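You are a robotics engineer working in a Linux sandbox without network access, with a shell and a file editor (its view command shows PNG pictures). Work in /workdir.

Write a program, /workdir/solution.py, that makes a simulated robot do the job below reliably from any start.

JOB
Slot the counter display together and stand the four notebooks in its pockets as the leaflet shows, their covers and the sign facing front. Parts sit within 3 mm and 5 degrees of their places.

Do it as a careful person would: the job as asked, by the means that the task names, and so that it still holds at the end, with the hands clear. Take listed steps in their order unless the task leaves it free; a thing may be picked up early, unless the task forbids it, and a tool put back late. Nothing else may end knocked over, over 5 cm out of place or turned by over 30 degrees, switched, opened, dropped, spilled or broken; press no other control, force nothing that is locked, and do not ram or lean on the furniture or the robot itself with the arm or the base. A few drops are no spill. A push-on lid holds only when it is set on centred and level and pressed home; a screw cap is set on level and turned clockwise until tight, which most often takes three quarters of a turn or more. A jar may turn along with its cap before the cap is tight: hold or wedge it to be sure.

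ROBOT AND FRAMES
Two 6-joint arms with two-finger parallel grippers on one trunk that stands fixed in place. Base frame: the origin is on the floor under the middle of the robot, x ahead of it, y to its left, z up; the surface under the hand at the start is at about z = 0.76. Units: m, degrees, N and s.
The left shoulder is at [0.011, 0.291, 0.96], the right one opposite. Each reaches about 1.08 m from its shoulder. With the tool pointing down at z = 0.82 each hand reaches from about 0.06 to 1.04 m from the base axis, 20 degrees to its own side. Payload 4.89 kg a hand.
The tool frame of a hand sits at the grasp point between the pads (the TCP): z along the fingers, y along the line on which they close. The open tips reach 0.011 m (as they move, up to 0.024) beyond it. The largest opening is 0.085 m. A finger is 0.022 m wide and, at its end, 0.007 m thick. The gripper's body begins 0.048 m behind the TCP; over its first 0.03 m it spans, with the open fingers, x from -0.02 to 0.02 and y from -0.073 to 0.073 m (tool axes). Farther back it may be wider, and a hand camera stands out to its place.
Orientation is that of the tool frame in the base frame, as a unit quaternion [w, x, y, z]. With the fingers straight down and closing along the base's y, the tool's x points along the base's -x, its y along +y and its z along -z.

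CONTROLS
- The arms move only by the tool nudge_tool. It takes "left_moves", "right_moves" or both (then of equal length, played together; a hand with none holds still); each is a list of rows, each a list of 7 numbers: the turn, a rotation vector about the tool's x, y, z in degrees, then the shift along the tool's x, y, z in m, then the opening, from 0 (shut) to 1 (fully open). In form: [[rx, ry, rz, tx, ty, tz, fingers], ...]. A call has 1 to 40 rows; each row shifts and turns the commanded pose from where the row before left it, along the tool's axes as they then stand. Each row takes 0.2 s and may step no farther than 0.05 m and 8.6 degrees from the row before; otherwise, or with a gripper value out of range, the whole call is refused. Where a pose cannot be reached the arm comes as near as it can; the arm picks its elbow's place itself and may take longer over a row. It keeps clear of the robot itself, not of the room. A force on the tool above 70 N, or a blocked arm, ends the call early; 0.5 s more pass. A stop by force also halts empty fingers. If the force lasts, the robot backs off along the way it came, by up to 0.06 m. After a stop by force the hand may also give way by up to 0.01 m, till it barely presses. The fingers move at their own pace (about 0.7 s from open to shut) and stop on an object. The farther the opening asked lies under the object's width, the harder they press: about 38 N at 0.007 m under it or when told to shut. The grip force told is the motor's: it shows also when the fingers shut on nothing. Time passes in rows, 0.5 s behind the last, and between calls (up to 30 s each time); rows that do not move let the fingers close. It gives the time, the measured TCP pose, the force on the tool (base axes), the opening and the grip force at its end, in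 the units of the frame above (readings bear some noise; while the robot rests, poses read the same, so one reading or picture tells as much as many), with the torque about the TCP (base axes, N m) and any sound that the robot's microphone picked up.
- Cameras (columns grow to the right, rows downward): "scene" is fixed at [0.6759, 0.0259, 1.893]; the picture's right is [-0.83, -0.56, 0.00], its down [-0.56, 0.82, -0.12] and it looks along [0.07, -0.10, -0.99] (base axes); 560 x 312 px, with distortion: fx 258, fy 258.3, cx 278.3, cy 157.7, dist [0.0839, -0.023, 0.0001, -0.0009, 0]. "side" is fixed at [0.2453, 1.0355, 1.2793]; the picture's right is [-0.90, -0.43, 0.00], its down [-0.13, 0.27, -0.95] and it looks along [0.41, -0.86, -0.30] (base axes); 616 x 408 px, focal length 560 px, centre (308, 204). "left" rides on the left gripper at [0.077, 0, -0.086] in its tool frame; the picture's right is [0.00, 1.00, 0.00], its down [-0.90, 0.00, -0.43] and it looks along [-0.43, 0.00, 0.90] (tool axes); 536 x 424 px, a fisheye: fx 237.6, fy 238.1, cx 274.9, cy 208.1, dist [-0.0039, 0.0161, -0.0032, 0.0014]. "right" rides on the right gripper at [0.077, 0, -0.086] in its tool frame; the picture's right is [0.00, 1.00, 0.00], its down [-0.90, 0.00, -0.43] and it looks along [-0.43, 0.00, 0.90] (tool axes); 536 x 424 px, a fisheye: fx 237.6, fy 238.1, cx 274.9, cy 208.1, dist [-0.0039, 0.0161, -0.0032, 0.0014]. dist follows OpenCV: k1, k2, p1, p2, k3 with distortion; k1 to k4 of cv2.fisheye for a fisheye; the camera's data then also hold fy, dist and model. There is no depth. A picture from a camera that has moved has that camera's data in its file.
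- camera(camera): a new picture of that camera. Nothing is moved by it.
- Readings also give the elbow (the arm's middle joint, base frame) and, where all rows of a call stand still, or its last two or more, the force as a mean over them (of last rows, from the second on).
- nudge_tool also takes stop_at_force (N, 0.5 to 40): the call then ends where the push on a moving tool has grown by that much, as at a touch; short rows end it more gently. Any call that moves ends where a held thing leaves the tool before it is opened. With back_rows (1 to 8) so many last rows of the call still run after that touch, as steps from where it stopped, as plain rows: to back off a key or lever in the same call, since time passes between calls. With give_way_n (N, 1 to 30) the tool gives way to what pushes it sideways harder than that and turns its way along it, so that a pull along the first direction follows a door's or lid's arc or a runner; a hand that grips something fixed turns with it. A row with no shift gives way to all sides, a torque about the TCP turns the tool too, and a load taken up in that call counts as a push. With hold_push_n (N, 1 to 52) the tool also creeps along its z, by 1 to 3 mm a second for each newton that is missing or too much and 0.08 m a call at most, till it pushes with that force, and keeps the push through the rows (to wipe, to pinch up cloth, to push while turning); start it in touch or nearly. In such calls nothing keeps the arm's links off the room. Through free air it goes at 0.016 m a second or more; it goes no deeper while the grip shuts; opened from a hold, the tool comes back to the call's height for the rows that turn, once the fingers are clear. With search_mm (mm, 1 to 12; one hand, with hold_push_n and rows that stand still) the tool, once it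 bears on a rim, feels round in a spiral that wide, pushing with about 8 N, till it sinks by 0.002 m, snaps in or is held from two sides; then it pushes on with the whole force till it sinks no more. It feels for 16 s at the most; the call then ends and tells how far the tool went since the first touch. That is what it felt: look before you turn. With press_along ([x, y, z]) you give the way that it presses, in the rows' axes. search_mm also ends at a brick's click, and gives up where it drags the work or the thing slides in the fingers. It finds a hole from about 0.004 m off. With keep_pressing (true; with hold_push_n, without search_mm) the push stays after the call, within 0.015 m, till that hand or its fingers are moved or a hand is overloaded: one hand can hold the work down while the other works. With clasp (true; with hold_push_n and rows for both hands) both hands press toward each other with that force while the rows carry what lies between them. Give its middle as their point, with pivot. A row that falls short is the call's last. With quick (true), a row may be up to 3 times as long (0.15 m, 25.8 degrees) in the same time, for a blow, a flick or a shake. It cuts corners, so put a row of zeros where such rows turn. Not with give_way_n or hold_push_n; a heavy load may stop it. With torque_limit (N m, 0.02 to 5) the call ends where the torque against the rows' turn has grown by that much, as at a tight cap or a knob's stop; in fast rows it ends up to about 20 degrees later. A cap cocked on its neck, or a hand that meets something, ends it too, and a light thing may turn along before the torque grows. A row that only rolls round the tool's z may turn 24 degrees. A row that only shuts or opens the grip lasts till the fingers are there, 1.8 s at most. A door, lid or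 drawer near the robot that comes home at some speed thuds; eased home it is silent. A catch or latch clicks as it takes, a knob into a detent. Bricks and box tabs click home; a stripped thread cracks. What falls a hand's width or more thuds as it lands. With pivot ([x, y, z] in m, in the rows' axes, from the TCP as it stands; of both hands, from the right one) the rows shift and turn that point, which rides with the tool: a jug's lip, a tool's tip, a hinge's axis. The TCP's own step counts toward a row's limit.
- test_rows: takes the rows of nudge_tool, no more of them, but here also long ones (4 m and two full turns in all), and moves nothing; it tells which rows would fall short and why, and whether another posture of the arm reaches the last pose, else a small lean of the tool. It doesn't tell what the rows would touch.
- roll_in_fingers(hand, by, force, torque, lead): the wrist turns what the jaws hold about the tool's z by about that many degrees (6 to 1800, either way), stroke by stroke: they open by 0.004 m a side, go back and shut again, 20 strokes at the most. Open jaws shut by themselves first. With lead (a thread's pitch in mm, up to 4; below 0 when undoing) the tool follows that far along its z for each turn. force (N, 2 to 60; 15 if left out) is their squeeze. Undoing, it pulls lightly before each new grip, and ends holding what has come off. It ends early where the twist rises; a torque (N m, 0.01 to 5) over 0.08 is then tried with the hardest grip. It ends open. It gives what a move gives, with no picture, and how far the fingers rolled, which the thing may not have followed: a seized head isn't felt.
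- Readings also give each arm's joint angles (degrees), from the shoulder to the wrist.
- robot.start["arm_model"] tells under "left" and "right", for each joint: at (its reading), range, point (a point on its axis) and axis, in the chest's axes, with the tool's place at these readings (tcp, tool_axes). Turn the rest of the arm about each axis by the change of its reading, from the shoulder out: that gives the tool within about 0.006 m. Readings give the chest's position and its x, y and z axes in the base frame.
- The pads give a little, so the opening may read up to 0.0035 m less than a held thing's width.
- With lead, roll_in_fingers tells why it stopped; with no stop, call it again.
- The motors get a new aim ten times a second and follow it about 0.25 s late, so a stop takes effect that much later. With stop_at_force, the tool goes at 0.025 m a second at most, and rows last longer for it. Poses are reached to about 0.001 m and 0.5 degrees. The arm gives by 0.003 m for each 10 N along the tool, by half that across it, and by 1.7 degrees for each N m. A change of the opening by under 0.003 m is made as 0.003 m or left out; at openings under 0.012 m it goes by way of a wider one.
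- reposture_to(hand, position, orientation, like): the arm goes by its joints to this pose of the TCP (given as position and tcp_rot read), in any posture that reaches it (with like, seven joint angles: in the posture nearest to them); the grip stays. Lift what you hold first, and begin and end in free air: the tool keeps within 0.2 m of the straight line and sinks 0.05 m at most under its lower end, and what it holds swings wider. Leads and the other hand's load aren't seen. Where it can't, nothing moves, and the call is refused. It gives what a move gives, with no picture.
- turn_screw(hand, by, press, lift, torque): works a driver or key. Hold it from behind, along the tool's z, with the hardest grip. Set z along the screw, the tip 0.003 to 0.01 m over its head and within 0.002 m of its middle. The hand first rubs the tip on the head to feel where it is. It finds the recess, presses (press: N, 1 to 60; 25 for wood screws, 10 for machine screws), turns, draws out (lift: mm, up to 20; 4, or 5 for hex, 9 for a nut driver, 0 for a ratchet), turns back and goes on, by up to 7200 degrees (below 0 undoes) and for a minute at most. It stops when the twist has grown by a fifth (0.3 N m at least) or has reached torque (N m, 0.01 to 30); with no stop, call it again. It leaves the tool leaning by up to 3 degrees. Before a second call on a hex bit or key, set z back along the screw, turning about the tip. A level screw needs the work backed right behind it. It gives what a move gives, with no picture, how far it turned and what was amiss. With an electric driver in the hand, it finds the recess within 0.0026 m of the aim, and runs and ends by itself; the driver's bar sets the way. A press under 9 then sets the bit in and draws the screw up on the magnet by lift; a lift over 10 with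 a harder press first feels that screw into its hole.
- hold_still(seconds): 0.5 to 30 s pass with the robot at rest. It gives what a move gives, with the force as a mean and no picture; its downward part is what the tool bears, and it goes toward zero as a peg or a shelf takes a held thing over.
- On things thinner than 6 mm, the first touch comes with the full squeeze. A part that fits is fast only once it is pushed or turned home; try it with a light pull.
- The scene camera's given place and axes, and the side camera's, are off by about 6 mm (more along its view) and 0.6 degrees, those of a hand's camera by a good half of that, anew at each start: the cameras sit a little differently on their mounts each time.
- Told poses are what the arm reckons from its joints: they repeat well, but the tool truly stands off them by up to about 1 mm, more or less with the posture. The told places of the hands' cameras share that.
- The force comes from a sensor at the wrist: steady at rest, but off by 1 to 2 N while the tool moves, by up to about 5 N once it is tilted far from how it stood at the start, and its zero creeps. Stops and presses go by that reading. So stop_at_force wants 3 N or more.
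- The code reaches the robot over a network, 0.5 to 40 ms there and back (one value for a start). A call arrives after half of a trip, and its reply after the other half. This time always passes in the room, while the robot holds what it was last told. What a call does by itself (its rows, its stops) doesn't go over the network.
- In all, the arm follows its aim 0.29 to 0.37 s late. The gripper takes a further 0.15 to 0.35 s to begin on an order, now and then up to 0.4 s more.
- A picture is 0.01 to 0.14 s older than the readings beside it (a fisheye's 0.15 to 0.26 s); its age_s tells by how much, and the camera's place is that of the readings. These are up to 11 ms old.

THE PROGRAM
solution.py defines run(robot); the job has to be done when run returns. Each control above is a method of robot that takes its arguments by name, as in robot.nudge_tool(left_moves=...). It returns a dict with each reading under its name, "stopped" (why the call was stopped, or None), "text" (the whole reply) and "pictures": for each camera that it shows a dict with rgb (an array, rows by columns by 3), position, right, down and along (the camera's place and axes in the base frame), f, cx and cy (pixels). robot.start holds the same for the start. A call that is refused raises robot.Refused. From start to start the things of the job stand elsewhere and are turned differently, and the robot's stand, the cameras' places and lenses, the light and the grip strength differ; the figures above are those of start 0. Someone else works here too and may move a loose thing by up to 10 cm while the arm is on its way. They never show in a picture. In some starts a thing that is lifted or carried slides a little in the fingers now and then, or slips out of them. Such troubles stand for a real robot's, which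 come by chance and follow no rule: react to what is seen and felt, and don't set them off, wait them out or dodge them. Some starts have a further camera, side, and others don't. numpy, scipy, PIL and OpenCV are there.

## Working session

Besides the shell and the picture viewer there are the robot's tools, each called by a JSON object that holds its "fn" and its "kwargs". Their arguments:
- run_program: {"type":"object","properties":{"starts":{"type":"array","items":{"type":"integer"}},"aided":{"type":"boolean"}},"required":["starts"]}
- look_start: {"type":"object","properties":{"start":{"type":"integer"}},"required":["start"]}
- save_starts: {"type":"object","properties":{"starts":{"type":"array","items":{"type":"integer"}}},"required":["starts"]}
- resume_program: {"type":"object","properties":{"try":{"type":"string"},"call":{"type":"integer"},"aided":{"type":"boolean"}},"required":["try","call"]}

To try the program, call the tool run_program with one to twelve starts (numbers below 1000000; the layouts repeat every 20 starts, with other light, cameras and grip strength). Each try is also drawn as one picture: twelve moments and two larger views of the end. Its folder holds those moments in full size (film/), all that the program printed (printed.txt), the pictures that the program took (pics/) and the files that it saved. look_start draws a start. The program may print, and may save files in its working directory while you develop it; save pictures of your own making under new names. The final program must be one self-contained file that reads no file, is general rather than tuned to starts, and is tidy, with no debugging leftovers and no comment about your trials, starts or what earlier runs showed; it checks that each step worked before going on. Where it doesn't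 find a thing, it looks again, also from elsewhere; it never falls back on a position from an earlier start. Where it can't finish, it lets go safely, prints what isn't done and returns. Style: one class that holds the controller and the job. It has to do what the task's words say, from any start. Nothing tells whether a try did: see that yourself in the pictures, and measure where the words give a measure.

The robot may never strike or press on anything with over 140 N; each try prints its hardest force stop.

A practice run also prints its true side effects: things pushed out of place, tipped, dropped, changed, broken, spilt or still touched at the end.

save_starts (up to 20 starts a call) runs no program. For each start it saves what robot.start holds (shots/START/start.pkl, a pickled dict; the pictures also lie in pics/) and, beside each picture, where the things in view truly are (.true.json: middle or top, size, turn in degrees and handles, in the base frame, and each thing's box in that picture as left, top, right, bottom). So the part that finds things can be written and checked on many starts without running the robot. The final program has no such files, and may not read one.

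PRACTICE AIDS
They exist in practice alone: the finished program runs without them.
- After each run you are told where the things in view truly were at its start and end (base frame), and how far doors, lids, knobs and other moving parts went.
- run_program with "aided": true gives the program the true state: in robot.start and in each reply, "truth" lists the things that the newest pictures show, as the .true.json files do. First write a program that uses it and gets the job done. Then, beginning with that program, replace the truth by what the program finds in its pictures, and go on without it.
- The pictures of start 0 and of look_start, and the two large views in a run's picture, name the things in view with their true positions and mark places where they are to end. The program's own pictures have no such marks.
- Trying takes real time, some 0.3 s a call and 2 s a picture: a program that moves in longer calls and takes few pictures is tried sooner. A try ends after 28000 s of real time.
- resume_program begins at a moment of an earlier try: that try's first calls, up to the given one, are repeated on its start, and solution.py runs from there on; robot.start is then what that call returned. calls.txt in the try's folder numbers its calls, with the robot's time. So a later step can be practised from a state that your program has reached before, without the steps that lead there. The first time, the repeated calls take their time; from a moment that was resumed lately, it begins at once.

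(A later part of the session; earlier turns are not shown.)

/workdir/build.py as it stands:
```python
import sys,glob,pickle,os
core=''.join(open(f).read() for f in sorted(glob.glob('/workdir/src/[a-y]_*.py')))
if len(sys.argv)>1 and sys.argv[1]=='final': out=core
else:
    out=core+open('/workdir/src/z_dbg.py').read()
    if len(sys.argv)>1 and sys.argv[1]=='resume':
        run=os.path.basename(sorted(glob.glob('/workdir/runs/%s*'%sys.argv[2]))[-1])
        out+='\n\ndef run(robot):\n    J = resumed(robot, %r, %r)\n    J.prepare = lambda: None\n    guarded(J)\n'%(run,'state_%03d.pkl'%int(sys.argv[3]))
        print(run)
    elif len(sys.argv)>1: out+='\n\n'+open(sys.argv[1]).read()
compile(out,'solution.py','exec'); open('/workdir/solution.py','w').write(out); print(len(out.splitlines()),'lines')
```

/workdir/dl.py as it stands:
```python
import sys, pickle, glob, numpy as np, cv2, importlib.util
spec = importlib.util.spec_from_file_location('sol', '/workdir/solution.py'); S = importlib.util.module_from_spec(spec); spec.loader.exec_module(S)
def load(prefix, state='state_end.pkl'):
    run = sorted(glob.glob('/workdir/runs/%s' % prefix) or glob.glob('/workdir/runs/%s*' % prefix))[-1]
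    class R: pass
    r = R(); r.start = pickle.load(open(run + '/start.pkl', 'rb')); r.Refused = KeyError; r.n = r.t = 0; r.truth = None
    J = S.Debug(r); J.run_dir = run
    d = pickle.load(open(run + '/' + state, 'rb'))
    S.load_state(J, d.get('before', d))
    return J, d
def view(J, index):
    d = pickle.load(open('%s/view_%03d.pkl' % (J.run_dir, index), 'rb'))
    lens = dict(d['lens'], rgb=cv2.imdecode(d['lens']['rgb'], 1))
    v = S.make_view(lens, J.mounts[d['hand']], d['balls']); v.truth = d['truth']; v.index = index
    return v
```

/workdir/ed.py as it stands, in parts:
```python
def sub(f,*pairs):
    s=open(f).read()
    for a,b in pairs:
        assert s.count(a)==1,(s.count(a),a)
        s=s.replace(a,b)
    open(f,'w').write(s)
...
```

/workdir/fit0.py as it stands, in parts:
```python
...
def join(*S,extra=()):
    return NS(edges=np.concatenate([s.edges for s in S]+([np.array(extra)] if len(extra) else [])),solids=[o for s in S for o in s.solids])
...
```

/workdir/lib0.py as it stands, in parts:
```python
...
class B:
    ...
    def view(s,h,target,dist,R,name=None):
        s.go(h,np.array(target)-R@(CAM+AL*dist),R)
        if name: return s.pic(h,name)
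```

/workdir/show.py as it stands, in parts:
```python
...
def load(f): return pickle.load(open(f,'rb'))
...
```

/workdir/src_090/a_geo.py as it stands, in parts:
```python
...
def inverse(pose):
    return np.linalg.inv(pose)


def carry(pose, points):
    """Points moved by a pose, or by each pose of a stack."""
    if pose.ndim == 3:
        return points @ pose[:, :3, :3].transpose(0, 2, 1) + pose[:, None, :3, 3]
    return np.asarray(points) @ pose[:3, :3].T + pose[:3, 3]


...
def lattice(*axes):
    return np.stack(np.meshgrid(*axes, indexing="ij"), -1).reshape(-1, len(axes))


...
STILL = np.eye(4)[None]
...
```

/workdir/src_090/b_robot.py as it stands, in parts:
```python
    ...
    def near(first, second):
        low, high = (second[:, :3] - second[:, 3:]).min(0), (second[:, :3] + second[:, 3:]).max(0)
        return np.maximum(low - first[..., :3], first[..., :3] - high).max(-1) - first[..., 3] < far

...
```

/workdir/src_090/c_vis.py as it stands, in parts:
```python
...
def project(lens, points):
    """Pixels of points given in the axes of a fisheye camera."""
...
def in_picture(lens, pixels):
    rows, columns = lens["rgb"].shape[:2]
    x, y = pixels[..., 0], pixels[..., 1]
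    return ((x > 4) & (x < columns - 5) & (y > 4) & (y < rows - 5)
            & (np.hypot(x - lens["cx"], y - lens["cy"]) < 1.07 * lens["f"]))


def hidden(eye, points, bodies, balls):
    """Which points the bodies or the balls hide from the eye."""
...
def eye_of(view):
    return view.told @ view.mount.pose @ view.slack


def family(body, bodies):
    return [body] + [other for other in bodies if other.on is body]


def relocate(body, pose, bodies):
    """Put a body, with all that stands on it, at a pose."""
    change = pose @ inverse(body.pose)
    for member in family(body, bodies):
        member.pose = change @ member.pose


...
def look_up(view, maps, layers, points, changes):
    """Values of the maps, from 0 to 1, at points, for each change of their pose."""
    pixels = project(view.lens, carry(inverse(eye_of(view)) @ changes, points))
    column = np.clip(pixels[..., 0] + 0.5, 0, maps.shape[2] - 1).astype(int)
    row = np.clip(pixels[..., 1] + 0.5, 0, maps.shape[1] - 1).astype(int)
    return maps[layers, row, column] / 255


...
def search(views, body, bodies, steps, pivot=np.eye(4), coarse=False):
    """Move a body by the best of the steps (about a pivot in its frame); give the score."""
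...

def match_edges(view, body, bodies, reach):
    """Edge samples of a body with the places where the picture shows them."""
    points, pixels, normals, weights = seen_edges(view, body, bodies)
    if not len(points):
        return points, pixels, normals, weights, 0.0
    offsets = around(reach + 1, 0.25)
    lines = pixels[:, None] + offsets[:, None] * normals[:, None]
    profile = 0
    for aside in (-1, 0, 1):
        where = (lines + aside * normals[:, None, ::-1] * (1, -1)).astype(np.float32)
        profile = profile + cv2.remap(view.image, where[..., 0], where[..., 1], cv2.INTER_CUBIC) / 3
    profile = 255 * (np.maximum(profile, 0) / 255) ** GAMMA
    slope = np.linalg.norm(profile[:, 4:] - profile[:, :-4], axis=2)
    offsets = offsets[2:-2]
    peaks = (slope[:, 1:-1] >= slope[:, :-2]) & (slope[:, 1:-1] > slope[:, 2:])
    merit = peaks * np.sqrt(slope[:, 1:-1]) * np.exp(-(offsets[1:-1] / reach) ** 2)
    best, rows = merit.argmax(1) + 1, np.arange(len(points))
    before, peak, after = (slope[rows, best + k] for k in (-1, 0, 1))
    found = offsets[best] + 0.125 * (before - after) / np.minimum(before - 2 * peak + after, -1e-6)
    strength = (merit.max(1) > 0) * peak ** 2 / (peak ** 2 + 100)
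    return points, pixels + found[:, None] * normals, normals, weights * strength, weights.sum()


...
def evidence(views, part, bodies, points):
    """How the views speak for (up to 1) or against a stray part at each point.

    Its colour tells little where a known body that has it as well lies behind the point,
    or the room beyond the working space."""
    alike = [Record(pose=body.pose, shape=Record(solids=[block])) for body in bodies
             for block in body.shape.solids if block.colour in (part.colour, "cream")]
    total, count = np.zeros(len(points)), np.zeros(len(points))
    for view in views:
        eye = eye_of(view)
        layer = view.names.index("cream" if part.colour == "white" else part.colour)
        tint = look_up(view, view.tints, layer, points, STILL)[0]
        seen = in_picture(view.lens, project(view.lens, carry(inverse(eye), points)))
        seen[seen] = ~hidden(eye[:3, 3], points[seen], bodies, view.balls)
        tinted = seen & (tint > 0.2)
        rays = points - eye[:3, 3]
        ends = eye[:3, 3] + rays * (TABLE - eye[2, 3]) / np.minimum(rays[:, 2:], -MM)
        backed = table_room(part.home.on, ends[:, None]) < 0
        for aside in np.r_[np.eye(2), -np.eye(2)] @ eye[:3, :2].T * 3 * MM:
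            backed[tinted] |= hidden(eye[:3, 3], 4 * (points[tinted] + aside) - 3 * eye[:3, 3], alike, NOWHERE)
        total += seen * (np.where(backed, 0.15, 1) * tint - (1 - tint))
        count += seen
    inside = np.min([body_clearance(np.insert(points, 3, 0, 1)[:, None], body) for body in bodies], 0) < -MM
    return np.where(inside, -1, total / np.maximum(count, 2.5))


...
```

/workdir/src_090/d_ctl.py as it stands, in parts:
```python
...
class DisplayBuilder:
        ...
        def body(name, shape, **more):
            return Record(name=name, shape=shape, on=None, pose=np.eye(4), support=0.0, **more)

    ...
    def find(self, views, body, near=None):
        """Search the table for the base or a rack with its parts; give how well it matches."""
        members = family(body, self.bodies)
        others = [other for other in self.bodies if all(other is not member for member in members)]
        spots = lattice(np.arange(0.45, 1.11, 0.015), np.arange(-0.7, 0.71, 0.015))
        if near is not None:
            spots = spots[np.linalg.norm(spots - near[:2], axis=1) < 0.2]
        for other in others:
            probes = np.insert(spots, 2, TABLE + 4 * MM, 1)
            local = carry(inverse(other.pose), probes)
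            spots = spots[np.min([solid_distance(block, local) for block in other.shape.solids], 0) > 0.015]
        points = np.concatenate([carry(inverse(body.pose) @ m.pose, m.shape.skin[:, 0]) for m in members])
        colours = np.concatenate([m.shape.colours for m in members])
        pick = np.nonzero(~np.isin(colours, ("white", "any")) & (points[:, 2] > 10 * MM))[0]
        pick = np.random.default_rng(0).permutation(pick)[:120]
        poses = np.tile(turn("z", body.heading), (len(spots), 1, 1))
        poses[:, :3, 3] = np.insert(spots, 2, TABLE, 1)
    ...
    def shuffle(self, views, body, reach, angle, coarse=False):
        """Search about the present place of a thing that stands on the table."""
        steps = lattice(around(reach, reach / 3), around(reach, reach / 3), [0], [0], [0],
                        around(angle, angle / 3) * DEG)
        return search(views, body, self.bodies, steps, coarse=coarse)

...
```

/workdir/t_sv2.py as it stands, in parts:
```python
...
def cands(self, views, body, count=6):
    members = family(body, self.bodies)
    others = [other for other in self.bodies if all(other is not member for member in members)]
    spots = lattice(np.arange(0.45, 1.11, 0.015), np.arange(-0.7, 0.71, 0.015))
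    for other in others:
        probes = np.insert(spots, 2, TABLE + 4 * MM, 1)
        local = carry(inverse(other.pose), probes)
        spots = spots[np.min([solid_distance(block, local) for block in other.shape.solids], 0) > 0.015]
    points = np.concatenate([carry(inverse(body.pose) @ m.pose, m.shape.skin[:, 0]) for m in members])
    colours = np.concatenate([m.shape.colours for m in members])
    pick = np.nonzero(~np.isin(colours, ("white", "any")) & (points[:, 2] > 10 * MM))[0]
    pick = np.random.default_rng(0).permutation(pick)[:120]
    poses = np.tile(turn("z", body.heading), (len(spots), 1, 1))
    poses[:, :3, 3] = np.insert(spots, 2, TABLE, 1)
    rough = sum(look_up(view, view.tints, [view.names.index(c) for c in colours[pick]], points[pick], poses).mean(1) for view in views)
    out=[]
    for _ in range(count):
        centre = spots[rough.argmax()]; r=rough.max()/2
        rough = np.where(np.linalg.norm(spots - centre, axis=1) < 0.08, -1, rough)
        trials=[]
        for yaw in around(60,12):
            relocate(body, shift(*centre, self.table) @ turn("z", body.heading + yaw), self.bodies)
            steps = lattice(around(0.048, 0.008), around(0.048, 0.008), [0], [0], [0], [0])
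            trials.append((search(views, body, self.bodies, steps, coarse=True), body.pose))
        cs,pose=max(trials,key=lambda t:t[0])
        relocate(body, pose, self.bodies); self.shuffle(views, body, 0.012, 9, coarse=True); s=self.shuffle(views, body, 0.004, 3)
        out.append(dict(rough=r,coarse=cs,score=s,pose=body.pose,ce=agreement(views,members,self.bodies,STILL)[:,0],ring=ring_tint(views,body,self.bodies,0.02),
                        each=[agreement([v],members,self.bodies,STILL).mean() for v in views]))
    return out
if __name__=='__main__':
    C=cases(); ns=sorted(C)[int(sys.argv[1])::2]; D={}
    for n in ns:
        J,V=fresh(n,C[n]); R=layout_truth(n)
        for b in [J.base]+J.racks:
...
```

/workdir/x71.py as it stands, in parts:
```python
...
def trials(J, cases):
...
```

```bash
cd /workdir && cat > t_sv4.py <<'EOF'
import pickle, numpy as np
D={**pickle.load(open('/tmp/cands0.pkl','rb')),**pickle.load(open('/tmp/cands1.pkl','rb'))}
M={'score':lambda c:c['score'],'ring.5':lambda c:c['score']-.5*c['ring'],'ring1':lambda c:c['score']-c['ring'],'each':lambda c:np.mean(c['each']),
   'each+ring.5':lambda c:np.mean(c['each'])-.5*c['ring'],'mix':lambda c:(c['score']+np.mean(c['each']))/2-.5*c['ring']}
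for name in ('base','panel rack','notebook rack','cheek rack'):
  for k,m in M.items():
    rows=[];near=[]
    for (n,b),cs in D.items():
        if b!=name: continue
        T=[c for c in cs[:3] if c['err']<0.015]; F=[c for c in cs if c['err']>=0.03]; N=[c for c in cs if 0.015<=c['err']<0.03]
        if not T:
            if k=='score': print('  no true in the first three',n,[round(c['err']*1000) for c in cs])
            continue
        if F: rows.append((round(max(map(m,T))-max(map(m,F)),2),n,round(1000*max(F,key=m)['err'])))
        if N: near.append(max(map(m,T))-max(map(m,N)))
    rows.sort(); print(name,k,' '.join('%.2f(%d:%d)'%r for r in rows[:6]),'near %.2f'%min(near,default=9))
EOF
python3 t_sv4.py
```

```text
base score 0.18(133:596) 0.20(150:654) 0.21(4:31) 0.21(19:31) 0.21(134:41) 0.21(324:31) near 0.12
base ring.5 0.25(334:41) 0.26(19:31) 0.26(329:38) 0.29(4:31) 0.29(109:33) 0.29(132:104) near 0.13
base ring1 0.25(334:41) 0.29(212:98) 0.30(132:104) 0.30(329:38) 0.31(19:31) 0.31(100:100) near 0.10
base each 0.20(19:31) 0.20(324:31) 0.21(4:31) 0.21(134:41) 0.21(150:654) 0.21(329:38) near 0.12
base each+ring.5 0.24(334:41) 0.25(19:31) 0.25(329:38) 0.28(4:31) 0.28(109:33) 0.28(132:104) near 0.13
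base mix 0.25(19:31) 0.25(334:41) 0.26(329:38) 0.28(132:104) 0.28(134:41) 0.29(4:31) near 0.13
panel rack score 0.11(202:34) 0.11(304:37) 0.12(4:32) 0.12(124:31) 0.12(215:32) 0.12(309:39) near 0.03
panel rack ring.5 0.15(4:32) 0.15(124:31) 0.15(334:34) 0.17(103:46) 0.17(202:34) 0.17(309:39) near 0.04
panel rack ring1 0.17(124:31) 0.18(334:34) 0.19(4:32) 0.20(103:46) 0.20(314:43) 0.22(7:32) near 0.04
panel rack each 0.07(4:32) 0.08(124:31) 0.08(304:37) 0.09(7:32) 0.11(309:39) 0.12(103:46) near 0.00
panel rack each+ring.5 0.10(4:32) 0.11(124:31) 0.14(7:32) 0.15(334:34) 0.16(103:46) 0.16(138:48) near 0.03
panel rack mix 0.13(4:32) 0.13(124:31) 0.15(334:34) 0.16(7:32) 0.16(103:46) 0.17(138:48) near 0.03
notebook rack score 0.07(145:548) 0.08(105:553) 0.08(305:562) 0.12(325:563) 0.13(216:490) 0.14(5:560) near 0.08
notebook rack ring.5 0.15(134:35) 0.16(216:490) 0.25(10:38) 0.25(12:48) 0.25(119:37) 0.27(1:185) near 0.09
notebook rack ring1 0.16(134:35) 0.19(216:490) 0.21(1:185) 0.26(10:38) 0.27(12:48) 0.27(119:37) near 0.08
notebook rack each 0.12(134:35) 0.17(15:33) 0.20(324:407) 0.21(133:295) 0.21(215:33) 0.22(10:38) near 0.08
notebook rack each+ring.5 0.13(134:35) 0.22(15:33) 0.24(10:38) 0.24(12:48) 0.25(119:37) 0.25(149:34) near 0.10
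notebook rack mix 0.14(134:35) 0.24(10:38) 0.24(12:48) 0.25(15:33) 0.25(119:37) 0.26(149:34) near 0.09
cheek rack score -0.03(216:703) 0.02(148:609) 0.02(326:524) 0.03(134:559) 0.03(141:549) 0.03(144:549) near 0.10
cheek rack ring.5 0.11(149:618) 0.15(133:384) 0.15(141:549) 0.16(11:583) 0.16(305:266) 0.18(3:425) near 0.13
cheek rack ring1 0.16(3:425) 0.17(305:266) 0.19(5:317) 0.19(133:384) 0.19(149:618) 0.22(145:274) near 0.12
cheek rack each 0.08(17:46) 0.08(117:43) 0.09(337:48) 0.10(214:44) 0.10(217:39) 0.10(303:33) near 0.11
cheek rack each+ring.5 0.16(133:384) 0.19(303:33) 0.22(23:43) 0.22(145:274) 0.22(214:44) 0.22(325:270) near 0.14
cheek rack mix 0.16(133:384) 0.19(303:33) 0.21(145:274) 0.21(325:270) 0.22(23:43) 0.22(217:39) near 0.13
```

```bash
cd /workdir && cat ed.py; sed -n 330,470p src/e_job.py; cat x71.py; ./lg.sh 2>/dev/null | head -3; cat lg.sh
```

```text
def sub(f,*pairs):
    s=open(f).read()
    for a,b in pairs:
        assert s.count(a)==1,(s.count(a),a)
        s=s.replace(a,b)
    open(f,'w').write(s)
def cut(f,start,end,new):
    s=open(f).read(); i=s.index(start); j=s.index(end,i) if end else len(s)
    open(f,'w').write(s[:i]+new+s[j:])
A,B,C,D,E,Z=['/workdir/src/'+n for n in ('a_geo.py','b_robot.py','c_vis.py','d_ctl.py','e_job.py','z_dbg.py')]
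        costs = np.abs(options - (12, 0, 10)) @ (1, 1, 0.1) + 8 * np.maximum(0, 7 - room / MM)
        return ways[:, np.where(room < 3 * MM, np.inf, costs).argmin()]

    def press(self, tools, push):
        """Aim off the tool poses by a push; give how far over its pose each hand comes to bear."""
        goals = {hand: frame(push) @ tool for hand, tool in tools.items()}
        if not self.lines(goals, 0.003, stop_at_force=40):
            self.aim.update(goals)
        return np.array([(inverse(tools[hand]) @ self.tool(hand))[2, 3] / tools[hand][2, 2]
                         for hand in HANDS if hand in tools])

    def bear_down(self, tools):
        """Press ever harder till the hands are at their poses; tell whether they bear about there.

        Leaning cheeks wedge a panel with one end high; a push toward that end sets them upright."""
        aside = 0.0
        for depth in (0.009, 0.012, 0.015, 0.019):
            heights = self.press(tools, aside * self.base.pose[:3, 1] - depth * UP)
            if heights.max() < MM:
                break
            aside = np.clip(aside + heights[0] - heights[-1], -3 * MM, 3 * MM)
        return heights.min() > -5 * MM and heights.mean() < 2.5 * MM

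    def press_home(self, part, first="left"):
        """Press a part straight down, a panel at both ends at once; tell whether it stands on the base."""
        rise, before, over, tools = max(0.0, self.height(part, part.seat)) + 0.018, {}, {}, {}
        corners = dict(zip(HANDS if len(part.seat.corners) == 2 else [first], part.seat.corners))
        for hand in sorted(corners, key=lambda hand: hand != first):
            before[hand], over[hand], tools[hand] = self.pressing_way(hand, part, corners[hand], rise)
            self.shut_empty(hand)
            self.travel(hand, before[hand], stop_at_force=12)
        home = not self.lines(over, 0.005, stop_at_force=5) and self.bear_down(tools)
        self.lines(over, 0.005, 0)
        self.lines(before, 0.01)
        part.pose = part.seat.on.pose @ part.seat.pose
        return home

    def seated(self, views, part):
        """Whether the views show the part in its seat rather than raised from it.

        Where they show it at all, it is fitted to them."""
        seat, holder = part.seat, part.seat.on
        part.pose = holder.pose @ seat.pose
        search(views, part, self.bodies, leans(7), shift(z=0.01))
        free = [entry for entry in self.freedoms(holder) if entry[0] is not part]
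        free.append((part, spread((2, 2, 1), (3, 1, 2)), seat.pose))
        free += [(view, spread(1.5, 0.3), np.eye(4)) for view in views[1:]]
        self.fit(views, holder, free, (4, 3, 2, 1.5))
        matches = agreement(views, [part], self.bodies, part.pose @ RAISED @ inverse(part.pose), coarse=True).mean(0)
        if part.support > 0.5 and matches[0] > matches.max() - 0.04:
            return self.rests_in(part, seat)
        part.pose = holder.pose @ seat.pose
        return False

    def unseated(self, hand, parts):
        """Those of the parts of one holder that none of several views shows in their seats."""
        holder, views = parts[0].seat.on, []
        self.park(OTHER[hand])
        for yaw in (-35, 10, -65):
            target = np.mean([(holder.pose @ part.seat.pose @ part.middle)[:3, 3] for part in parts], 0)
            wish = turn("z", yaw * SIDE[hand]) @ turn("y", -25) @ DOWN
            views.append(self.look_at(hand, target + 0.02 * UP, wish, max(0.28, 1.5 * parts[0].shape.high[2])))
            if self.locate(views[-1:], holder):
                parts = [part for part in parts if not self.seated(views[-1:], part)]
            if not parts:
                break
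            self.poor_views.append(views[-1])
        return [part for part in parts if not self.seated(views, part)]

    def straighten(self, part, lever):
        """Move the top of a part that leans in a wide seat; tell whether that was done.

        To lever its foot to the middle, the top is leant back over the wall, where there is room.
        Else it is drawn upright, with upright fingers, as slanting ones would wedge it away."""
        place, top = part.seat.on.pose @ part.seat.pose, carry(part.pose, (0, 0, part.shape.high[2]))
        back, behind = place[:3, 1], carry(inverse(place), top)[1]
        if part.seat.narrow or abs(behind) < 2.5 * MM or self.offset(part, part.seat).max() > 4 * MM:
            return False
        spots = [(top - aside * MM * back, 1.5 * MM, aside / 30) for aside in range(0, 13, 2)]
        plan = (lever and self.plan_drag(part, max(0.0, 0.01 - behind) * back, spots[:1])
                or self.plan_drag(part, -behind * back, spots, slants=(0, 4)))
        if plan:
            self.drag(plan)
            part.pose = place
        return bool(plan)

    def stand_up(self, hand, parts):
        """Set upright those of the parts that lean in their seats; give those that are not in place then."""
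        for tries_left in (4, 3, 2, 1, 0):
            astray = self.unseated(hand, parts)
            if not (tries_left and [part for part in astray if self.straighten(part, lever=tries_left % 2 == 0)]):
                return astray
            self.poor_views = []

    # ------------------------------------------------------------ taking up a fallen part

    def look_round(self, spot, part, sides):
        """Pictures from several sides of a spot where a part may be; what stands near it is measured anew."""
        views, target = [], spot + UP * max(0.05, part.middle[2, 3])
        for hand, yaw, lean in sides:
            self.park(OTHER[hand])
            views.append(self.look_at(hand, target, turn("z", yaw) @ turn("y", lean) @ DOWN, 0.34))
        for holder in [self.base] + self.racks:
            if np.linalg.norm(holder.pose[:3, 3] - spot) < 0.3:
                self.locate(views, holder)
        return views

    def trace(self, part):
        """Find a part that has left the fingers: first near where it was last, then further off."""
        self.bodies = self.besides(part)
        while (fall := self.least_room(part)) > 2 * MM:
            part.pose = shift(z=-fall) @ part.pose
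        for hand in HANDS:
            if self.aim[hand][2, 3] < self.table + 0.26:
                self.line(hand, shift(z=0.08) @ self.aim[hand], 0.008, stop_at_force=8)
        spots = self.spot_under(part) + [(0, 0, 0), (0, 0, 0), (-0.15, 0, 0), (0.05, -0.2, 0), (0.05, 0.2, 0)]
        for spot, sides in zip(spots, (STEEP_LOOKS, LOW_LOOKS, STEEP_LOOKS, STEEP_LOOKS, STEEP_LOOKS)):
            found, lead = self.hunt(self.look_round(spot, part, sides), part, spot)
            if np.linalg.norm(lead - spot) > 0.1:
                found, _ = self.hunt(self.look_round(lead, part, sides), part, lead)
            if found:
                return
        raise NoWay(f"the {part.name} is lost")

    def take(self, part, plan):
        """Grip a part that is in no seat, after a close look at it."""
        self.come_before(part, plan)
        near = [hand for hand in HANDS if apart(self.aim[hand], PARKED[hand])[0] > 0.01]
        views = [self.look(hand) for hand in near]
        if not self.sight(views, part) and self.match(views, [part]) < POOR_MATCH:
            raise RuntimeError(f"the {part.name} is not before the fingers")
        self.grip(part, plan)

    def arms_apart(self, ways, gaps, part):
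        """The least distance between the arms, and from each to all but the part, on their ways."""
        room, balls = np.inf, {}
        for hand, tools in ways.items():
            joints, ease = solve_joints(self.arms[hand], tools)
            if ease.min() < 12:
                return -1.0
            balls[hand] = np.concatenate([placed(tools, gripper_balls(gaps[hand])),
def notebooks_truth(J):
    J.robot.camera(camera='scene')
    T = {t['name']: t for t in J.robot.truth}
    T = dict(J.robot.known, **T)
    b = T['tall cross panel']
    C = sorted((t['centre'] for t in J.robot.truth if t['name'] == 'plywood cheek'), key=lambda c: c[1])
    def off(p):
        t = T[p.name.replace(' ', ' display ')]
        x0 = np.interp(t['centre'][1], [c[1] for c in C], [c[0] for c in C])
        return '%s %+.1f t%s' % (p.name[0], (t['centre'][0] - x0 - p.home.pose[0, 3]) / MM - 0.25, t.get('tilt'))
    return ' '.join(off(p) for p in J.notebooks)


def knock(J, part, way):
    place = part.seat.on.pose @ part.seat.pose
    top, back = carry(place, (0, 0, part.shape.high[2])), place[:3, 1]
    plan = J.plan_drag(part, back * way * MM, [(top - aside * MM * back, MM, aside / 10) for aside in range(0, 13, 2)])
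    if plan:
        J.drag(plan)


def trials(J, cases):
    for index, way in cases:
        part = J.notebooks[index]
        try:
            knock(J, part, way)
            J.park('left'); J.park('right')
            print('knocked', part.name[:3], way, notebooks_truth(J))
            astray = J.persist(J.stand_up, 'right', J.notebooks)
            J.park('left'); J.park('right')
            print('   then', [p.name for p in astray], notebooks_truth(J))
        except J.troubles as trouble:
            print('trouble', repr(trouble))



def run(robot):
    pickle.dump({k: v for k, v in robot.start.items()}, open('start.pkl', 'wb'))
    J = Debug(Spy(robot))
    plain = J.build
    rng = np.random.default_rng(int(abs(robot.start['pictures']['scene']['position'][0]) * 1e5))
    def build():
        plain()
        a = int(rng.integers(2))
        trials(J, [(2 + a, -18), (1 - a, -14), (3 - a, 12), (a, 9)])
    J.build = build
    guarded(J)
#!/bin/bash
# lg.sh RUN FROM TO [pattern]: log lines between two calls
awk -v a=$2 -v b=$3 '{n=substr($0,2,4)+0} n>=a && n<=b' /workdir/runs/$1/log.txt | grep -E "${4:-.}" | sed -E 's/ +/ /g; s/\[ /[/g; s/ \]/]/g' | cut -c1-${W:-230}
```

```bash
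cd /workdir && cat > e17.py <<'EOF'
from ed import *
sub(C,
('''def family(body, bodies):
''','''def visible(view, points, bodies):
    """Which points show in a view."""
    eye = eye_of(view)
    seen = in_picture(view.lens, project(view.lens, carry(inverse(eye), points)))
    seen[seen] = ~hidden(eye[:3, 3], points[seen], bodies, view.balls)
    return seen


def family(body, bodies):
'''),
('''        seen = in_picture(view.lens, project(view.lens, carry(inverse(eye), points)))
        seen[seen] = ~hidden(eye[:3, 3], points[seen], bodies, view.balls)
        tinted''','''        seen = visible(view, points, bodies)
        tinted'''),
('''        seen = in_picture(view.lens, project(view.lens, carry(inverse(eye), points)))
        seen &= ~hidden(eye[:3, 3], points, bodies, view.balls)
        middle''','''        seen = visible(view, points, bodies)
        middle'''),
('''def match_edges(''','''def wood_around(views, body, bodies):
    """The share of the table close round a body that looks like wood."""
    side = np.linspace(-1, 1, 9)
    ring = np.r_[lattice(side, (-1, 1), [0]), lattice((-1, 1), side, [0])]
    ring = carry(body.pose, ring * (body.shape.high + 0.02))
    tints = np.concatenate([look_up(view, view.tints, view.names.index("wood"), ring, STILL)[0]
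                            [visible(view, ring, bodies)] for view in views])
    return tints.sum() / max(1, len(tints))


def match_edges('''))
sub(D,
('''        """Search the table for the base or a rack with its parts; give how well it matches."""
''','''        """Search the table for the base or a rack with its parts; give how well it matches.

        Wooden furniture looks much like a rack, but a rack stands out from what is round it."""
        def rated(score):
            blend = wood_around(views, body, self.bodies) if hasattr(body, "seats") else 0
            return Record(score=score, merit=score - blend, pose=body.pose)

'''),
('''                trials.append((search(views, body, self.bodies, steps, coarse=True), body.pose))
        results = []
        for _, pose in sorted(trials, key=lambda trial: -trial[0])[:5]:
            relocate(body, pose, self.bodies)
            self.shuffle(views, body, 0.012, 9, coarse=True)
            results.append((self.shuffle(views, body, 0.004, 3), body.pose))
        score, pose = max(results, key=lambda result: result[0])
        relocate(body, pose, self.bodies)
        return score
''','''                trials.append(rated(search(views, body, self.bodies, steps, coarse=True)))
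        results = []
        for trial in sorted(trials, key=lambda trial: -trial.merit)[:5]:
            relocate(body, trial.pose, self.bodies)
            self.shuffle(views, body, 0.012, 9, coarse=True)
            results.append(rated(self.shuffle(views, body, 0.004, 3)))
        best = max(results, key=lambda result: result.merit)
        relocate(body, best.pose, self.bodies)
        return best.score
'''))
EOF
python3 e17.py && python3 build.py && python3 t_sv.py 216 148; (python3 t_sv.py even > /tmp/sv0.txt 2>&1 & python3 t_sv.py odd > /tmp/sv1.txt 2>&1; wait); cat /tmp/sv0.txt /tmp/sv1.txt | wc -l; grep -h -E "BAD|Error" /tmp/sv0.txt /tmp/sv1.txt; cat /tmp/sv0.txt /tmp/sv1.txt | awk '{print $13, $19, $25}' | sort -n | awk '{for(i=1;i<=3;i++) if($i>m[i]) m[i]=$i} END {print m[1],m[2],m[3]}'
```

```text
2859 lines
216 | base 0.74 c0.80 e0.68   6 | panel 0.71 c0.87 e0.55   3 | noteb 0.70 c0.77 e0.62   7 | cheek 0.62 c0.81 e0.40   7 4s
148 | base 0.73 c0.80 e0.65  11 | panel 0.71 c0.85 e0.56   3 | noteb 0.64 c0.78 e0.51   7 | cheek 0.63 c0.82 e0.41   7 4s
122
11 10 11
```

```bash
cd /workdir; cat t_stats.py; python3 t_stats.py 08[0-9] 2>&1 | tail -50; for l in 0 1 2 3 4 5 6 7 8 9 10 11 12 13 14 15 16 17 18 19; do echo "layout $l: $(for d in runs/0[5-8]*_start*; do n=${d##*start}; if [ $((n%20)) = $l ] && [ -f $d/log.txt ]; then grep -h 'find leaflet' $d/log.txt | sed -E 's/.*score ([0-9.]+) \[ *([-0-9.]+) +([-0-9.]+) .*\] ([-0-9.]+) .*/\1 \2 \3 \4/' | awk '{printf "%s(%.0f,%.0f,%.0f) ",$1,$2,$3,$4}'; fi; done)"; done
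```

```text
import glob,re,sys,numpy as np
pat=sys.argv[1:] or ['02']
names=['left cheek','middle cheek','right cheek','low panel','medium panel','tall panel','sign','green notebook','red notebook','purple notebook','orange notebook']
for d in sorted(sum([glob.glob('/workdir/runs/%s*/log.txt'%p) for p in pat],[])):
    L=open(d).read()
    row=[];worst=0
    for n in names:
        m=re.search(r'final %s \[(.*?)\] tilt (\S+)'%n,L)
        if not m: break
        v=np.array(m[1].split(),float); worst=max(worst,np.linalg.norm(v))
        row.append('%4.1f,%4.1f,%4.1f t%s'%(*v,m[2]) if np.abs(v).max()<9 else '      ---       ')
    else:
        print(d.split('/')[-2].ljust(12),'%5.1f'%worst,'|'.join(row))
080_start130   1.7  0.0,-1.0, 0.0 t1| 0.0,-1.0, 0.0 t1| 0.0,-1.0, 0.0 t1| 0.0,-1.0, 0.5 t1| 1.0,-1.0,-0.0 t1| 0.0,-1.0, 0.5 t1|-0.0,-1.0, 0.5 t0| 0.2,-0.5, 0.0 t0|-0.8,-1.5, 0.0 t0| 0.2,-0.5, 0.0 t0| 0.2,-1.5, 0.0 t0
080_start135   1.3  0.0,-1.0, 0.0 t1| 0.0,-1.0, 0.0 t1| 0.0,-1.0, 0.0 t1| 0.0, 0.0, 0.5 t2| 0.0,-1.0,-0.0 t1| 0.0,-1.0, 0.5 t1| 0.0,-1.0, 0.5 t0| 0.2, 0.5, 0.0 t0|-0.8,-0.5, 0.0 t0| 1.2,-0.5, 0.0 t0| 0.2,-0.5, 0.0 t0
080_start136   1.4  0.0,-1.0, 0.0 t1| 0.0,-1.0, 0.0 t1| 0.0,-1.0, 0.0 t1| 0.0, 0.0, 0.5 t1| 1.0,-1.0,-0.0 t0| 0.0,-1.0, 0.5 t1| 0.0,-1.0, 0.5 t0| 0.2,-0.5, 0.0 t0| 0.2,-0.5, 0.0 t0|-0.8, 0.5, 0.0 t0|-0.8,-0.5, 0.0 t0
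080_start149   1.4  1.0,-1.0, 0.0 t2| 0.0,-1.0, 0.0 t1|-1.0,-1.0, 0.0 t1| 0.0, 0.0, 0.5 t1| 0.0, 0.0,-0.0 t2| 0.0,-1.0, 0.5 t1| 0.0,-1.0, 0.5 t0|-0.8,-0.5, 0.0 t0| 0.2,-0.5, 0.0 t0| 0.2, 0.5, 0.0 t0| 1.2,-0.5, 0.0 t0
080_start300   1.3  0.0,-1.0, 0.0 t1| 0.0,-1.0, 0.0 t1| 0.0,-1.0, 0.0 t1| 0.0, 0.0, 0.5 t1| 0.0, 0.0,-0.0 t2| 0.0,-1.0, 0.5 t1| 0.0,-1.0, 0.5 t0| 1.2, 0.5, 0.0 t0| 0.2,-0.5, 0.0 t0|-0.8, 0.5, 0.0 t0|-0.8,-0.5, 0.0 t0
080_start301   1.5  1.0,-1.0, 0.0 t2| 0.0,-1.0, 0.0 t1| 0.0,-1.0, 0.0 t1| 0.0,-1.0, 0.5 t1| 0.0,-1.0,-0.0 t1| 0.0,-1.0, 0.5 t1| 0.0,-1.0, 0.5 t0| 0.2,-1.5, 0.0 t0| 0.2,-1.5, 0.0 t0|-0.8,-0.5, 0.0 t0| 0.2,-1.5, 0.0 t0
080_start302   1.1  0.0,-1.0, 0.0 t2| 0.0,-1.0, 0.0 t1| 0.0,-1.0, 0.0 t1| 0.0, 0.0, 0.5 t2| 0.0, 0.0,-0.0 t1| 0.0,-1.0, 0.5 t0|-0.0,-1.0, 0.5 t0| 0.2, 0.5, 0.0 t0|-0.8,-0.5, 0.0 t0| 0.2,-0.5, 0.0 t0|-0.8, 0.5, 0.0 t0
080_start303   1.1  0.0,-1.0, 0.0 t1| 0.0,-1.0, 0.0 t1| 0.0,-1.0, 0.0 t1| 0.0,-1.0, 0.5 t1| 0.0,-1.0,-0.0 t1| 0.0,-1.0, 0.5 t1| 0.0,-1.0, 0.5 t0|-0.8,-0.5, 0.0 t0|-0.8,-0.5, 0.0 t0|-0.8,-0.5, 0.0 t0| 0.2,-0.5, 0.0 t0
081_start304   2.3  0.0,-1.0, 0.0 t1| 0.0,-1.0, 0.0 t1| 0.0,-1.0, 0.0 t1| 0.0, 0.0, 0.5 t2| 0.0,-1.0,-0.0 t1| 0.0,-1.0, 0.5 t1|-0.0,-1.0, 0.5 t0| 1.2, 0.5, 0.0 t0| 1.2,-0.5, 0.0 t0| 2.2,-0.5, 0.0 t0| 0.2, 0.5, 0.0 t0
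081_start305   1.1  0.0,-1.0, 0.0 t1| 0.0,-1.0, 0.0 t1| 0.0,-1.0, 0.0 t1| 0.0, 0.0, 0.5 t2| 0.0, 0.0,-0.0 t1| 0.0, 0.0, 0.5 t1|-0.0,-1.0, 0.5 t0| 0.2,-0.5, 0.0 t0| 0.2,-0.5, 0.0 t0| 0.2, 0.5, 0.0 t0|-0.8,-0.5, 0.0 t0
081_start306   2.0  0.0,-1.0, 0.0 t1| 0.0,-1.0, 0.0 t1| 0.0,-1.0, 0.0 t1| 0.0,-1.0, 0.5 t2| 0.0,-1.0,-0.0 t1| 0.0,-1.0, 0.5 t1| 1.0,-1.0, 0.5 t0| 0.2,-1.5, 0.0 t0| 1.2,-1.5, 0.0 t0| 1.2,-0.5, 0.0 t0| 1.2,-1.5, 0.0 t0
081_start307   1.5  0.0,-1.0, 0.0 t1| 0.0,-1.0, 0.0 t1| 0.0,-1.0, 0.0 t1| 0.0,-1.0, 0.5 t2| 0.0,-1.0,-0.0 t0| 0.0,-1.0, 0.5 t1| 0.0,-1.0, 0.5 t0| 0.2,-0.5, 0.0 t0| 1.2,-0.5, 0.0 t0| 0.2,-1.5, 0.0 t0| 0.2,-0.5, 0.0 t0
081_start308   1.6  0.2,-1.0, 0.0 t1| 0.0,-1.0, 0.0 t1|-0.2,-1.0, 0.0 t1|-0.0,-0.6, 0.5 t1|-0.0,-1.3,-0.0 t1| 0.0,-1.0, 0.5 t1| 0.0,-1.5, 0.5 t0| 0.1, 0.1, 0.0 t0| 0.3,-0.9, 0.0 t0| 0.1,-0.7, 0.0 t0| 0.3,-0.6, 0.0 t0
081_start309   2.0  1.0,-1.0, 0.0 t1| 1.0,-1.0, 0.0 t1| 1.0,-1.0, 0.0 t1| 0.0,-1.0, 0.5 t2| 1.0,-1.0,-0.0 t1| 1.0,-1.0, 0.5 t1| 0.0,-1.0, 0.5 t0| 0.2,-0.5, 0.0 t0| 1.2,-1.5, 0.0 t0| 1.2,-0.5, 0.0 t0| 0.2,-1.5, 0.0 t0
081_start310   4.3  1.0,-1.0, 0.0 t1| 0.0, 0.0, 0.0 t1| 0.0, 0.0, 0.0 t1| 0.0, 0.0, 0.5 t1| 1.0, 0.0,-0.0 t1| 1.0, 0.0, 0.5 t1| 1.0, 0.0, 0.5 t0|-0.8,-0.5, 0.0 t0| 0.2,-0.5, 0.0 t0| 2.2,-1.5, 0.0 t0| 4.2,-0.5, 0.0 t1
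081_start311   2.0  0.0,-2.0, 0.0 t1| 0.0,-1.0, 0.0 t1| 0.0,-1.0, 0.0 t1| 0.0,-1.0, 0.5 t2| 0.0,-1.0,-0.0 t1| 1.0,-1.0, 0.5 t0| 0.0,-1.0, 0.5 t0| 1.2, 0.5, 0.0 t0| 1.2,-1.5, 0.0 t0| 1.2,-1.5, 0.0 t0| 0.2,-1.5, 0.0 t0
082_start310   2.3  1.0,-1.0, 0.0 t1| 1.0, 0.0, 0.0 t1| 0.0, 0.0, 0.0 t1| 0.0, 0.0, 0.5 t1| 1.0, 0.0,-0.0 t1| 1.0, 0.0, 0.5 t2| 1.0, 0.0, 0.5 t0|-0.8,-0.5, 0.0 t1| 2.2,-0.5, 0.0 t0|-0.8,-1.5, 0.0 t1| 0.2,-0.5, 0.0 t0
083_start312   2.3  0.0,-1.0, 0.0 t1| 0.0, 0.0, 1.0 t1| 0.0, 0.0, 1.0 t1| 0.0, 0.0, 0.5 t1| 0.0, 0.0,-0.0 t0| 0.0,-1.0, 0.5 t2| 0.0,-1.0, 0.5 t0| 0.2,-0.5, 0.0 t0| 2.2,-0.5, 0.0 t0| 0.2,-0.5, 0.0 t0|-1.8,-1.5, 0.0 t0
083_start313   2.7  0.0,-1.0, 0.0 t1| 0.0, 0.0, 0.0 t1| 0.0, 0.0, 0.0 t1| 0.0, 0.0, 0.5 t0| 0.0,-1.0,-0.0 t1| 0.0,-1.0, 0.5 t2| 0.0,-1.0, 0.5 t0| 0.2,-0.5, 0.0 t0| 2.2,-1.5, 0.0 t0| 1.2,-0.5, 0.0 t0|-0.8,-1.5, 0.0 t1
083_start314 445.1  0.0,-0.0, 0.0 t0|      ---       |      ---       |      ---       |      ---       |      ---       |      ---       |      ---       |      ---       |      ---       |      ---       
083_start315   3.3  1.0,-1.0, 0.0 t1| 1.0,-1.0, 0.0 t1| 1.0,-1.0, 0.0 t1| 1.0, 0.0, 0.5 t0| 1.0,-1.0,-0.0 t0| 1.0,-1.0, 0.5 t2| 1.0,-1.0, 0.5 t0| 3.2,-0.5, 0.0 t0| 3.2, 0.5, 0.0 t0| 1.2, 0.5, 0.0 t0|-1.8,-0.5, 0.0 t0
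083_start316   2.3  1.0,-1.0, 0.0 t1| 1.0,-1.0, 0.0 t1| 1.0,-1.0, 0.0 t1| 1.0,-1.0, 0.5 t1| 1.0,-1.0,-0.0 t1| 1.0,-1.0, 0.5 t2| 1.0,-1.0, 0.5 t1| 1.2,-0.5, 0.0 t0| 2.2,-0.5, 0.0 t0| 1.2,-0.5, 0.0 t0| 0.2,-0.5, 0.0 t1
083_start317   3.6  1.0,-1.0, 0.0 t1| 1.0, 0.0, 0.0 t1| 1.0, 0.0, 0.0 t1| 1.0, 0.0, 0.5 t0| 1.0, 0.0,-0.0 t0| 1.0,-1.0, 0.5 t2| 1.0,-1.0, 0.5 t0| 1.2,-0.5, 0.0 t0| 3.2,-1.5, 0.0 t0| 1.2,-1.5, 0.0 t0|-1.8,-0.5, 0.0 t0
085_start314   1.1  0.0,-1.0, 0.0 t2| 0.0,-1.0, 0.0 t1| 0.0,-1.0, 0.0 t1| 0.0, 0.0, 0.5 t2| 0.0, 0.0,-0.0 t1| 0.0,-1.0, 0.5 t1| 0.0,-1.0, 0.5 t0| 0.2, 0.5, 0.0 t0|-0.8, 0.5, 0.0 t0|-0.8, 0.5, 0.0 t0|-0.8, 0.5, 0.0 t0
087_start318   2.3  1.0,-1.0, 0.0 t1| 1.0, 0.0, 0.0 t1| 0.0,-1.0, 0.0 t1| 0.0, 0.0, 0.5 t1| 1.0,-1.0,-0.0 t1| 1.0,-1.0, 0.5 t2| 1.0,-1.0, 0.5 t0| 0.2,-0.5, 0.0 t0| 2.2, 0.5, 0.0 t0| 1.2,-0.5, 0.0 t0| 0.2,-1.5, 0.0 t1
087_start319   1.1  0.0,-0.0, 0.0 t1| 0.0, 0.0, 0.0 t1| 1.0, 0.0, 0.0 t1| 0.0, 0.0, 0.5 t1| 1.0, 0.0,-0.0 t0| 1.0, 0.0, 0.5 t2| 1.0, 0.0, 0.5 t0| 0.2,-0.5, 0.0 t0| 0.2, 0.5, 0.0 t0| 0.2, 0.5, 0.0 t0|-0.8,-0.5, 0.0 t0
087_start320   1.7  0.0,-1.0, 0.0 t1| 1.0, 0.0, 1.0 t1| 1.0,-1.0, 1.0 t1| 0.0, 0.0, 0.5 t0| 1.0, 0.0,-0.0 t1| 1.0, 0.0, 0.5 t2| 1.0,-1.0, 0.5 t0| 0.2,-0.5, 0.0 t0| 0.2, 0.5, 0.0 t0| 0.2, 0.5, 0.0 t0|-0.8, 0.5, 0.0 t0
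087_start321   2.3  1.0,-1.0, 0.0 t1| 1.0, 0.0, 1.0 t1| 0.0, 0.0, 1.0 t1| 1.0, 0.0, 0.5 t1| 1.0, 0.0,-0.0 t0| 1.0,-1.0, 0.5 t2| 2.0,-1.0, 0.5 t1| 1.2, 1.5, 0.0 t0| 1.2,-0.5, 0.0 t0|-0.8, 0.5, 0.0 t0| 1.2,-0.5, 0.0 t0
088_start322   1.5  0.0,-1.0, 0.0 t2| 0.0,-1.0, 0.0 t1| 0.0,-1.0, 0.0 t1| 0.0,-1.0, 0.5 t2| 0.0,-1.0,-0.0 t2| 0.0,-1.0, 0.5 t1|-0.0,-1.0, 0.5 t0| 0.2,-1.5, 0.0 t0| 0.2,-0.5, 0.0 t0| 1.2,-0.5, 0.0 t0| 0.2,-0.5, 0.0 t0
088_start323   1.5  0.0,-1.0, 0.0 t1| 0.0,-1.0, 0.0 t1| 0.0,-1.0, 0.0 t1| 0.0, 0.0, 0.5 t2| 0.0,-1.0,-0.0 t1| 0.0,-1.0, 0.5 t1| 1.0,-1.0, 0.5 t0|-0.8,-0.5, 0.0 t0| 0.2,-0.5, 0.0 t0|-0.8,-0.5, 0.0 t0| 0.2,-0.5, 0.0 t0
088_start324   2.0  0.0,-1.0, 0.0 t1| 1.0,-1.0, 0.0 t1| 1.0,-1.0, 0.0 t1| 1.0,-1.0, 0.5 t2| 1.0,-1.0,-0.0 t1| 1.0,-1.0, 0.5 t2| 1.0,-1.0, 0.5 t0| 1.2,-1.5, 0.0 t0| 0.2,-0.5, 0.0 t0| 1.2,-0.5, 0.0 t0| 0.2,-1.5, 0.0 t0
088_start325   1.5  1.0,-1.0, 0.0 t1| 0.0,-1.0, 0.0 t1| 0.0,-1.0, 0.0 t1| 0.0, 0.0, 0.5 t1| 1.0,-1.0,-0.0 t1| 1.0,-1.0, 0.5 t0|-0.0,-1.0, 0.5 t0| 0.2, 0.5, 0.0 t0| 0.2, 0.5, 0.0 t0| 0.2,-0.5, 0.0 t0| 0.2,-0.5, 0.0 t0
088_start326   1.1  0.2,-1.0, 0.0 t1| 0.0, 0.0, 0.0 t1| 0.8,-0.0, 0.0 t1|-0.0, 0.4, 0.5 t2|-0.0,-0.3,-0.0 t1| 1.0, 0.0, 0.5 t1| 0.0,-0.5, 0.5 t0| 0.1, 0.1, 0.0 t0| 0.3, 0.1, 0.0 t0| 0.1, 0.3, 0.0 t0|-0.7,-0.6, 0.0 t0
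088_start327   1.5  0.0,-1.0, 0.0 t2| 0.0,-1.0, 0.0 t1| 0.0,-1.0, 0.0 t1| 0.0, 0.0, 0.5 t2| 0.0,-1.0,-0.0 t2| 0.0,-1.0, 0.5 t1| 0.0,-1.0, 0.5 t0| 1.2,-0.5, 0.0 t0| 1.2,-0.5, 0.0 t0| 0.2,-1.5, 0.0 t0| 0.2,-0.5, 0.0 t0
088_start328   1.3  0.0,-1.0, 0.0 t1| 0.0,-1.0, 0.0 t1| 0.0,-1.0, 0.0 t1| 0.0,-1.0, 0.5 t2| 0.0,-1.0,-0.0 t1| 0.0,-1.0, 0.5 t1| 0.0,-1.0, 0.5 t0| 1.2,-0.5, 0.0 t0| 1.2,-0.5, 0.0 t0| 0.2,-0.5, 0.0 t0| 0.2,-0.5, 0.0 t0
088_start329   2.0  0.0,-1.0, 0.0 t1| 0.0,-1.0, 0.0 t1| 0.0,-1.0, 0.0 t1| 0.0,-1.0, 0.5 t2| 0.0,-1.0,-0.0 t2| 0.0,-1.0, 0.5 t1| 0.0,-1.0, 0.5 t0| 0.2,-1.5, 0.0 t0| 1.2,-1.5, 0.0 t0| 0.2,-0.5, 0.0 t0| 0.2,-1.5, 0.0 t0
089_start330   2.3  1.0,-1.0, 0.0 t1| 1.0,-1.0, 0.0 t1| 1.0,-1.0, 0.0 t1| 1.0,-1.0, 0.5 t2| 1.0,-1.0,-0.0 t0| 1.0,-1.0, 0.5 t1| 2.0,-1.0, 0.5 t1| 0.2, 0.5, 0.0 t0| 1.2,-0.5, 0.0 t0| 0.2,-0.5, 0.0 t0|-0.8, 0.5, 0.0 t0
089_start331   1.3  0.0,-1.0, 0.0 t2| 0.0,-1.0, 0.0 t1| 0.0, 0.0, 0.0 t1| 0.0, 0.0, 0.5 t2| 0.0, 0.0,-0.0 t1| 1.0, 0.0, 0.5 t1| 0.0, 0.0, 0.5 t0| 0.2,-0.5, 0.0 t0| 1.2,-0.5, 0.0 t0| 0.2, 0.5, 0.0 t0| 0.2,-0.5, 0.0 t0
089_start332   1.5  0.0,-1.0, 0.0 t1| 1.0,-1.0, 0.0 t1| 1.0,-1.0, 0.0 t1| 0.0,-1.0, 0.5 t1| 1.0,-1.0,-0.0 t1| 1.0,-1.0, 0.5 t2| 1.0,-1.0, 0.5 t0| 1.2,-0.5, 0.0 t0| 0.2,-0.5, 0.0 t0| 0.2,-0.5, 0.0 t0| 1.2,-0.5, 0.0 t0
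089_start333   1.3  0.0,-1.0, 0.0 t2| 0.0, 0.0, 0.0 t1| 0.0, 0.0, 0.0 t1| 0.0, 0.0, 0.5 t1| 0.0, 0.0,-0.0 t1| 0.0, 0.0, 0.5 t1| 0.0, 0.0, 0.5 t0| 1.2,-0.5, 0.0 t0| 1.2, 0.5, 0.0 t0| 1.2, 0.5, 0.0 t0| 0.2, 0.5, 0.0 t0
089_start334   1.2 -0.6,-0.9, 0.0 t1| 0.0,-1.0, 0.0 t1| 0.6,-1.1, 0.0 t1|-0.0,-1.1, 0.5 t1|-0.0,-0.6,-0.0 t2| 0.0,-1.0, 0.5 t1| 0.0,-0.9, 0.5 t1|-1.0,-0.4, 0.0 t0| 0.4,-0.3, 0.0 t0| 0.0,-0.8, 0.0 t0|-0.6,-0.8, 0.0 t0
089_start335   0.6  0.0,-0.0, 0.0 t1| 0.0, 0.0, 0.0 t1| 0.0, 0.0, 0.0 t1| 0.0, 0.0, 0.5 t2| 0.0, 0.0,-0.0 t1| 0.0, 0.0, 0.5 t1| 0.0, 0.0, 0.5 t0| 0.2, 0.5, 0.0 t0| 0.2, 0.5, 0.0 t0| 0.2, 0.5, 0.0 t0| 0.2, 0.5, 0.0 t0
089_start336   1.1  0.0,-1.0, 0.0 t1| 0.0,-1.0, 0.0 t1| 0.0,-1.0, 0.0 t1| 0.0, 0.0, 0.5 t2| 0.0, 0.0,-0.0 t1| 0.0,-1.0, 0.5 t1| 0.0,-1.0, 0.5 t0| 0.2, 0.5, 0.0 t0|-0.8,-0.5, 0.0 t0|-0.8,-0.5, 0.0 t0|-0.8,-0.5, 0.0 t0
089_start337   1.5  1.0,-1.0, 0.0 t1| 1.0,-1.0, 0.0 t1| 1.0,-1.0, 0.0 t1| 1.0, 0.0, 0.5 t2| 1.0,-1.0,-0.0 t1| 1.0,-1.0, 0.5 t2| 1.0,-1.0, 0.5 t0| 0.2,-0.5, 0.0 t0| 0.2,-0.5, 0.0 t0| 0.2, 0.5, 0.0 t0| 0.2,-0.5, 0.0 t0
layout 0: 0.76(1004,-62,-7) 0.74(1003,-62,-7) 0.75(1003,-59,-7) 
layout 1: 0.75(917,-27,-2) 0.74(916,-25,-2) 0.77(917,-26,-2) 
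layout 2: 0.66(948,-261,8) 0.72(949,-260,8) 0.73(948,-259,8) 0.74(949,-261,8) 
layout 3: 0.77(966,-49,4) 0.77(965,-49,4) 0.77(966,-48,4) 0.78(967,-49,4) 
layout 4: 0.75(998,41,17) 0.73(998,41,17) 0.69(998,43,17) 0.74(999,41,17) 
layout 5: 0.53(1023,-9,-11) 0.74(1025,-9,-11) 0.62(1024,-9,-11) 
layout 6: 0.73(896,3,-7) 0.75(897,2,-7) 0.76(897,3,-7) 
layout 7: 0.78(872,-1,5) 0.78(872,-1,5) 0.75(871,-1,5) 0.78(872,-2,5) 0.77(872,-2,5) 
layout 8: 0.64(1069,116,1) 0.80(1069,116,2) 0.76(1068,113,2) 
layout 9: 0.78(974,12,-8) 0.76(974,11,-8) 0.79(974,14,-8) 0.77(973,12,-8) 
layout 10: 0.77(956,-5,8) 0.74(956,-7,8) 0.78(956,-5,8) 0.72(957,-7,8) 0.77(958,-4,8) 
layout 11: 0.78(969,-7,-16) 0.79(970,-6,-16) 0.75(970,-8,-16) 0.78(969,-8,-16) 0.77(971,-8,-16) 
layout 12: 0.66(869,-30,-9) 0.70(871,-28,-10) 0.78(872,-30,-9) 0.77(872,-30,-9) 
layout 13: 0.80(908,66,-16) 0.79(908,66,-16) 0.79(910,67,-16) 
layout 14: 0.74(943,60,-0) 0.78(943,59,-0) 0.77(943,59,-0) 
layout 15: 0.76(916,-76,-16) 0.77(915,-76,-16) 0.79(915,-78,-16) 0.78(914,-77,-16) 
layout 16: 0.74(1013,105,9) 0.74(1014,104,9) 0.74(1016,107,9) 0.79(1015,103,9) 
layout 17: 0.71(853,120,10) 0.71(854,119,11) 0.78(854,118,11) 
layout 18: 0.74(991,-92,20) 0.67(991,-91,20) 
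layout 19: 0.76(982,38,-9) 0.64(982,38,-9) 
```

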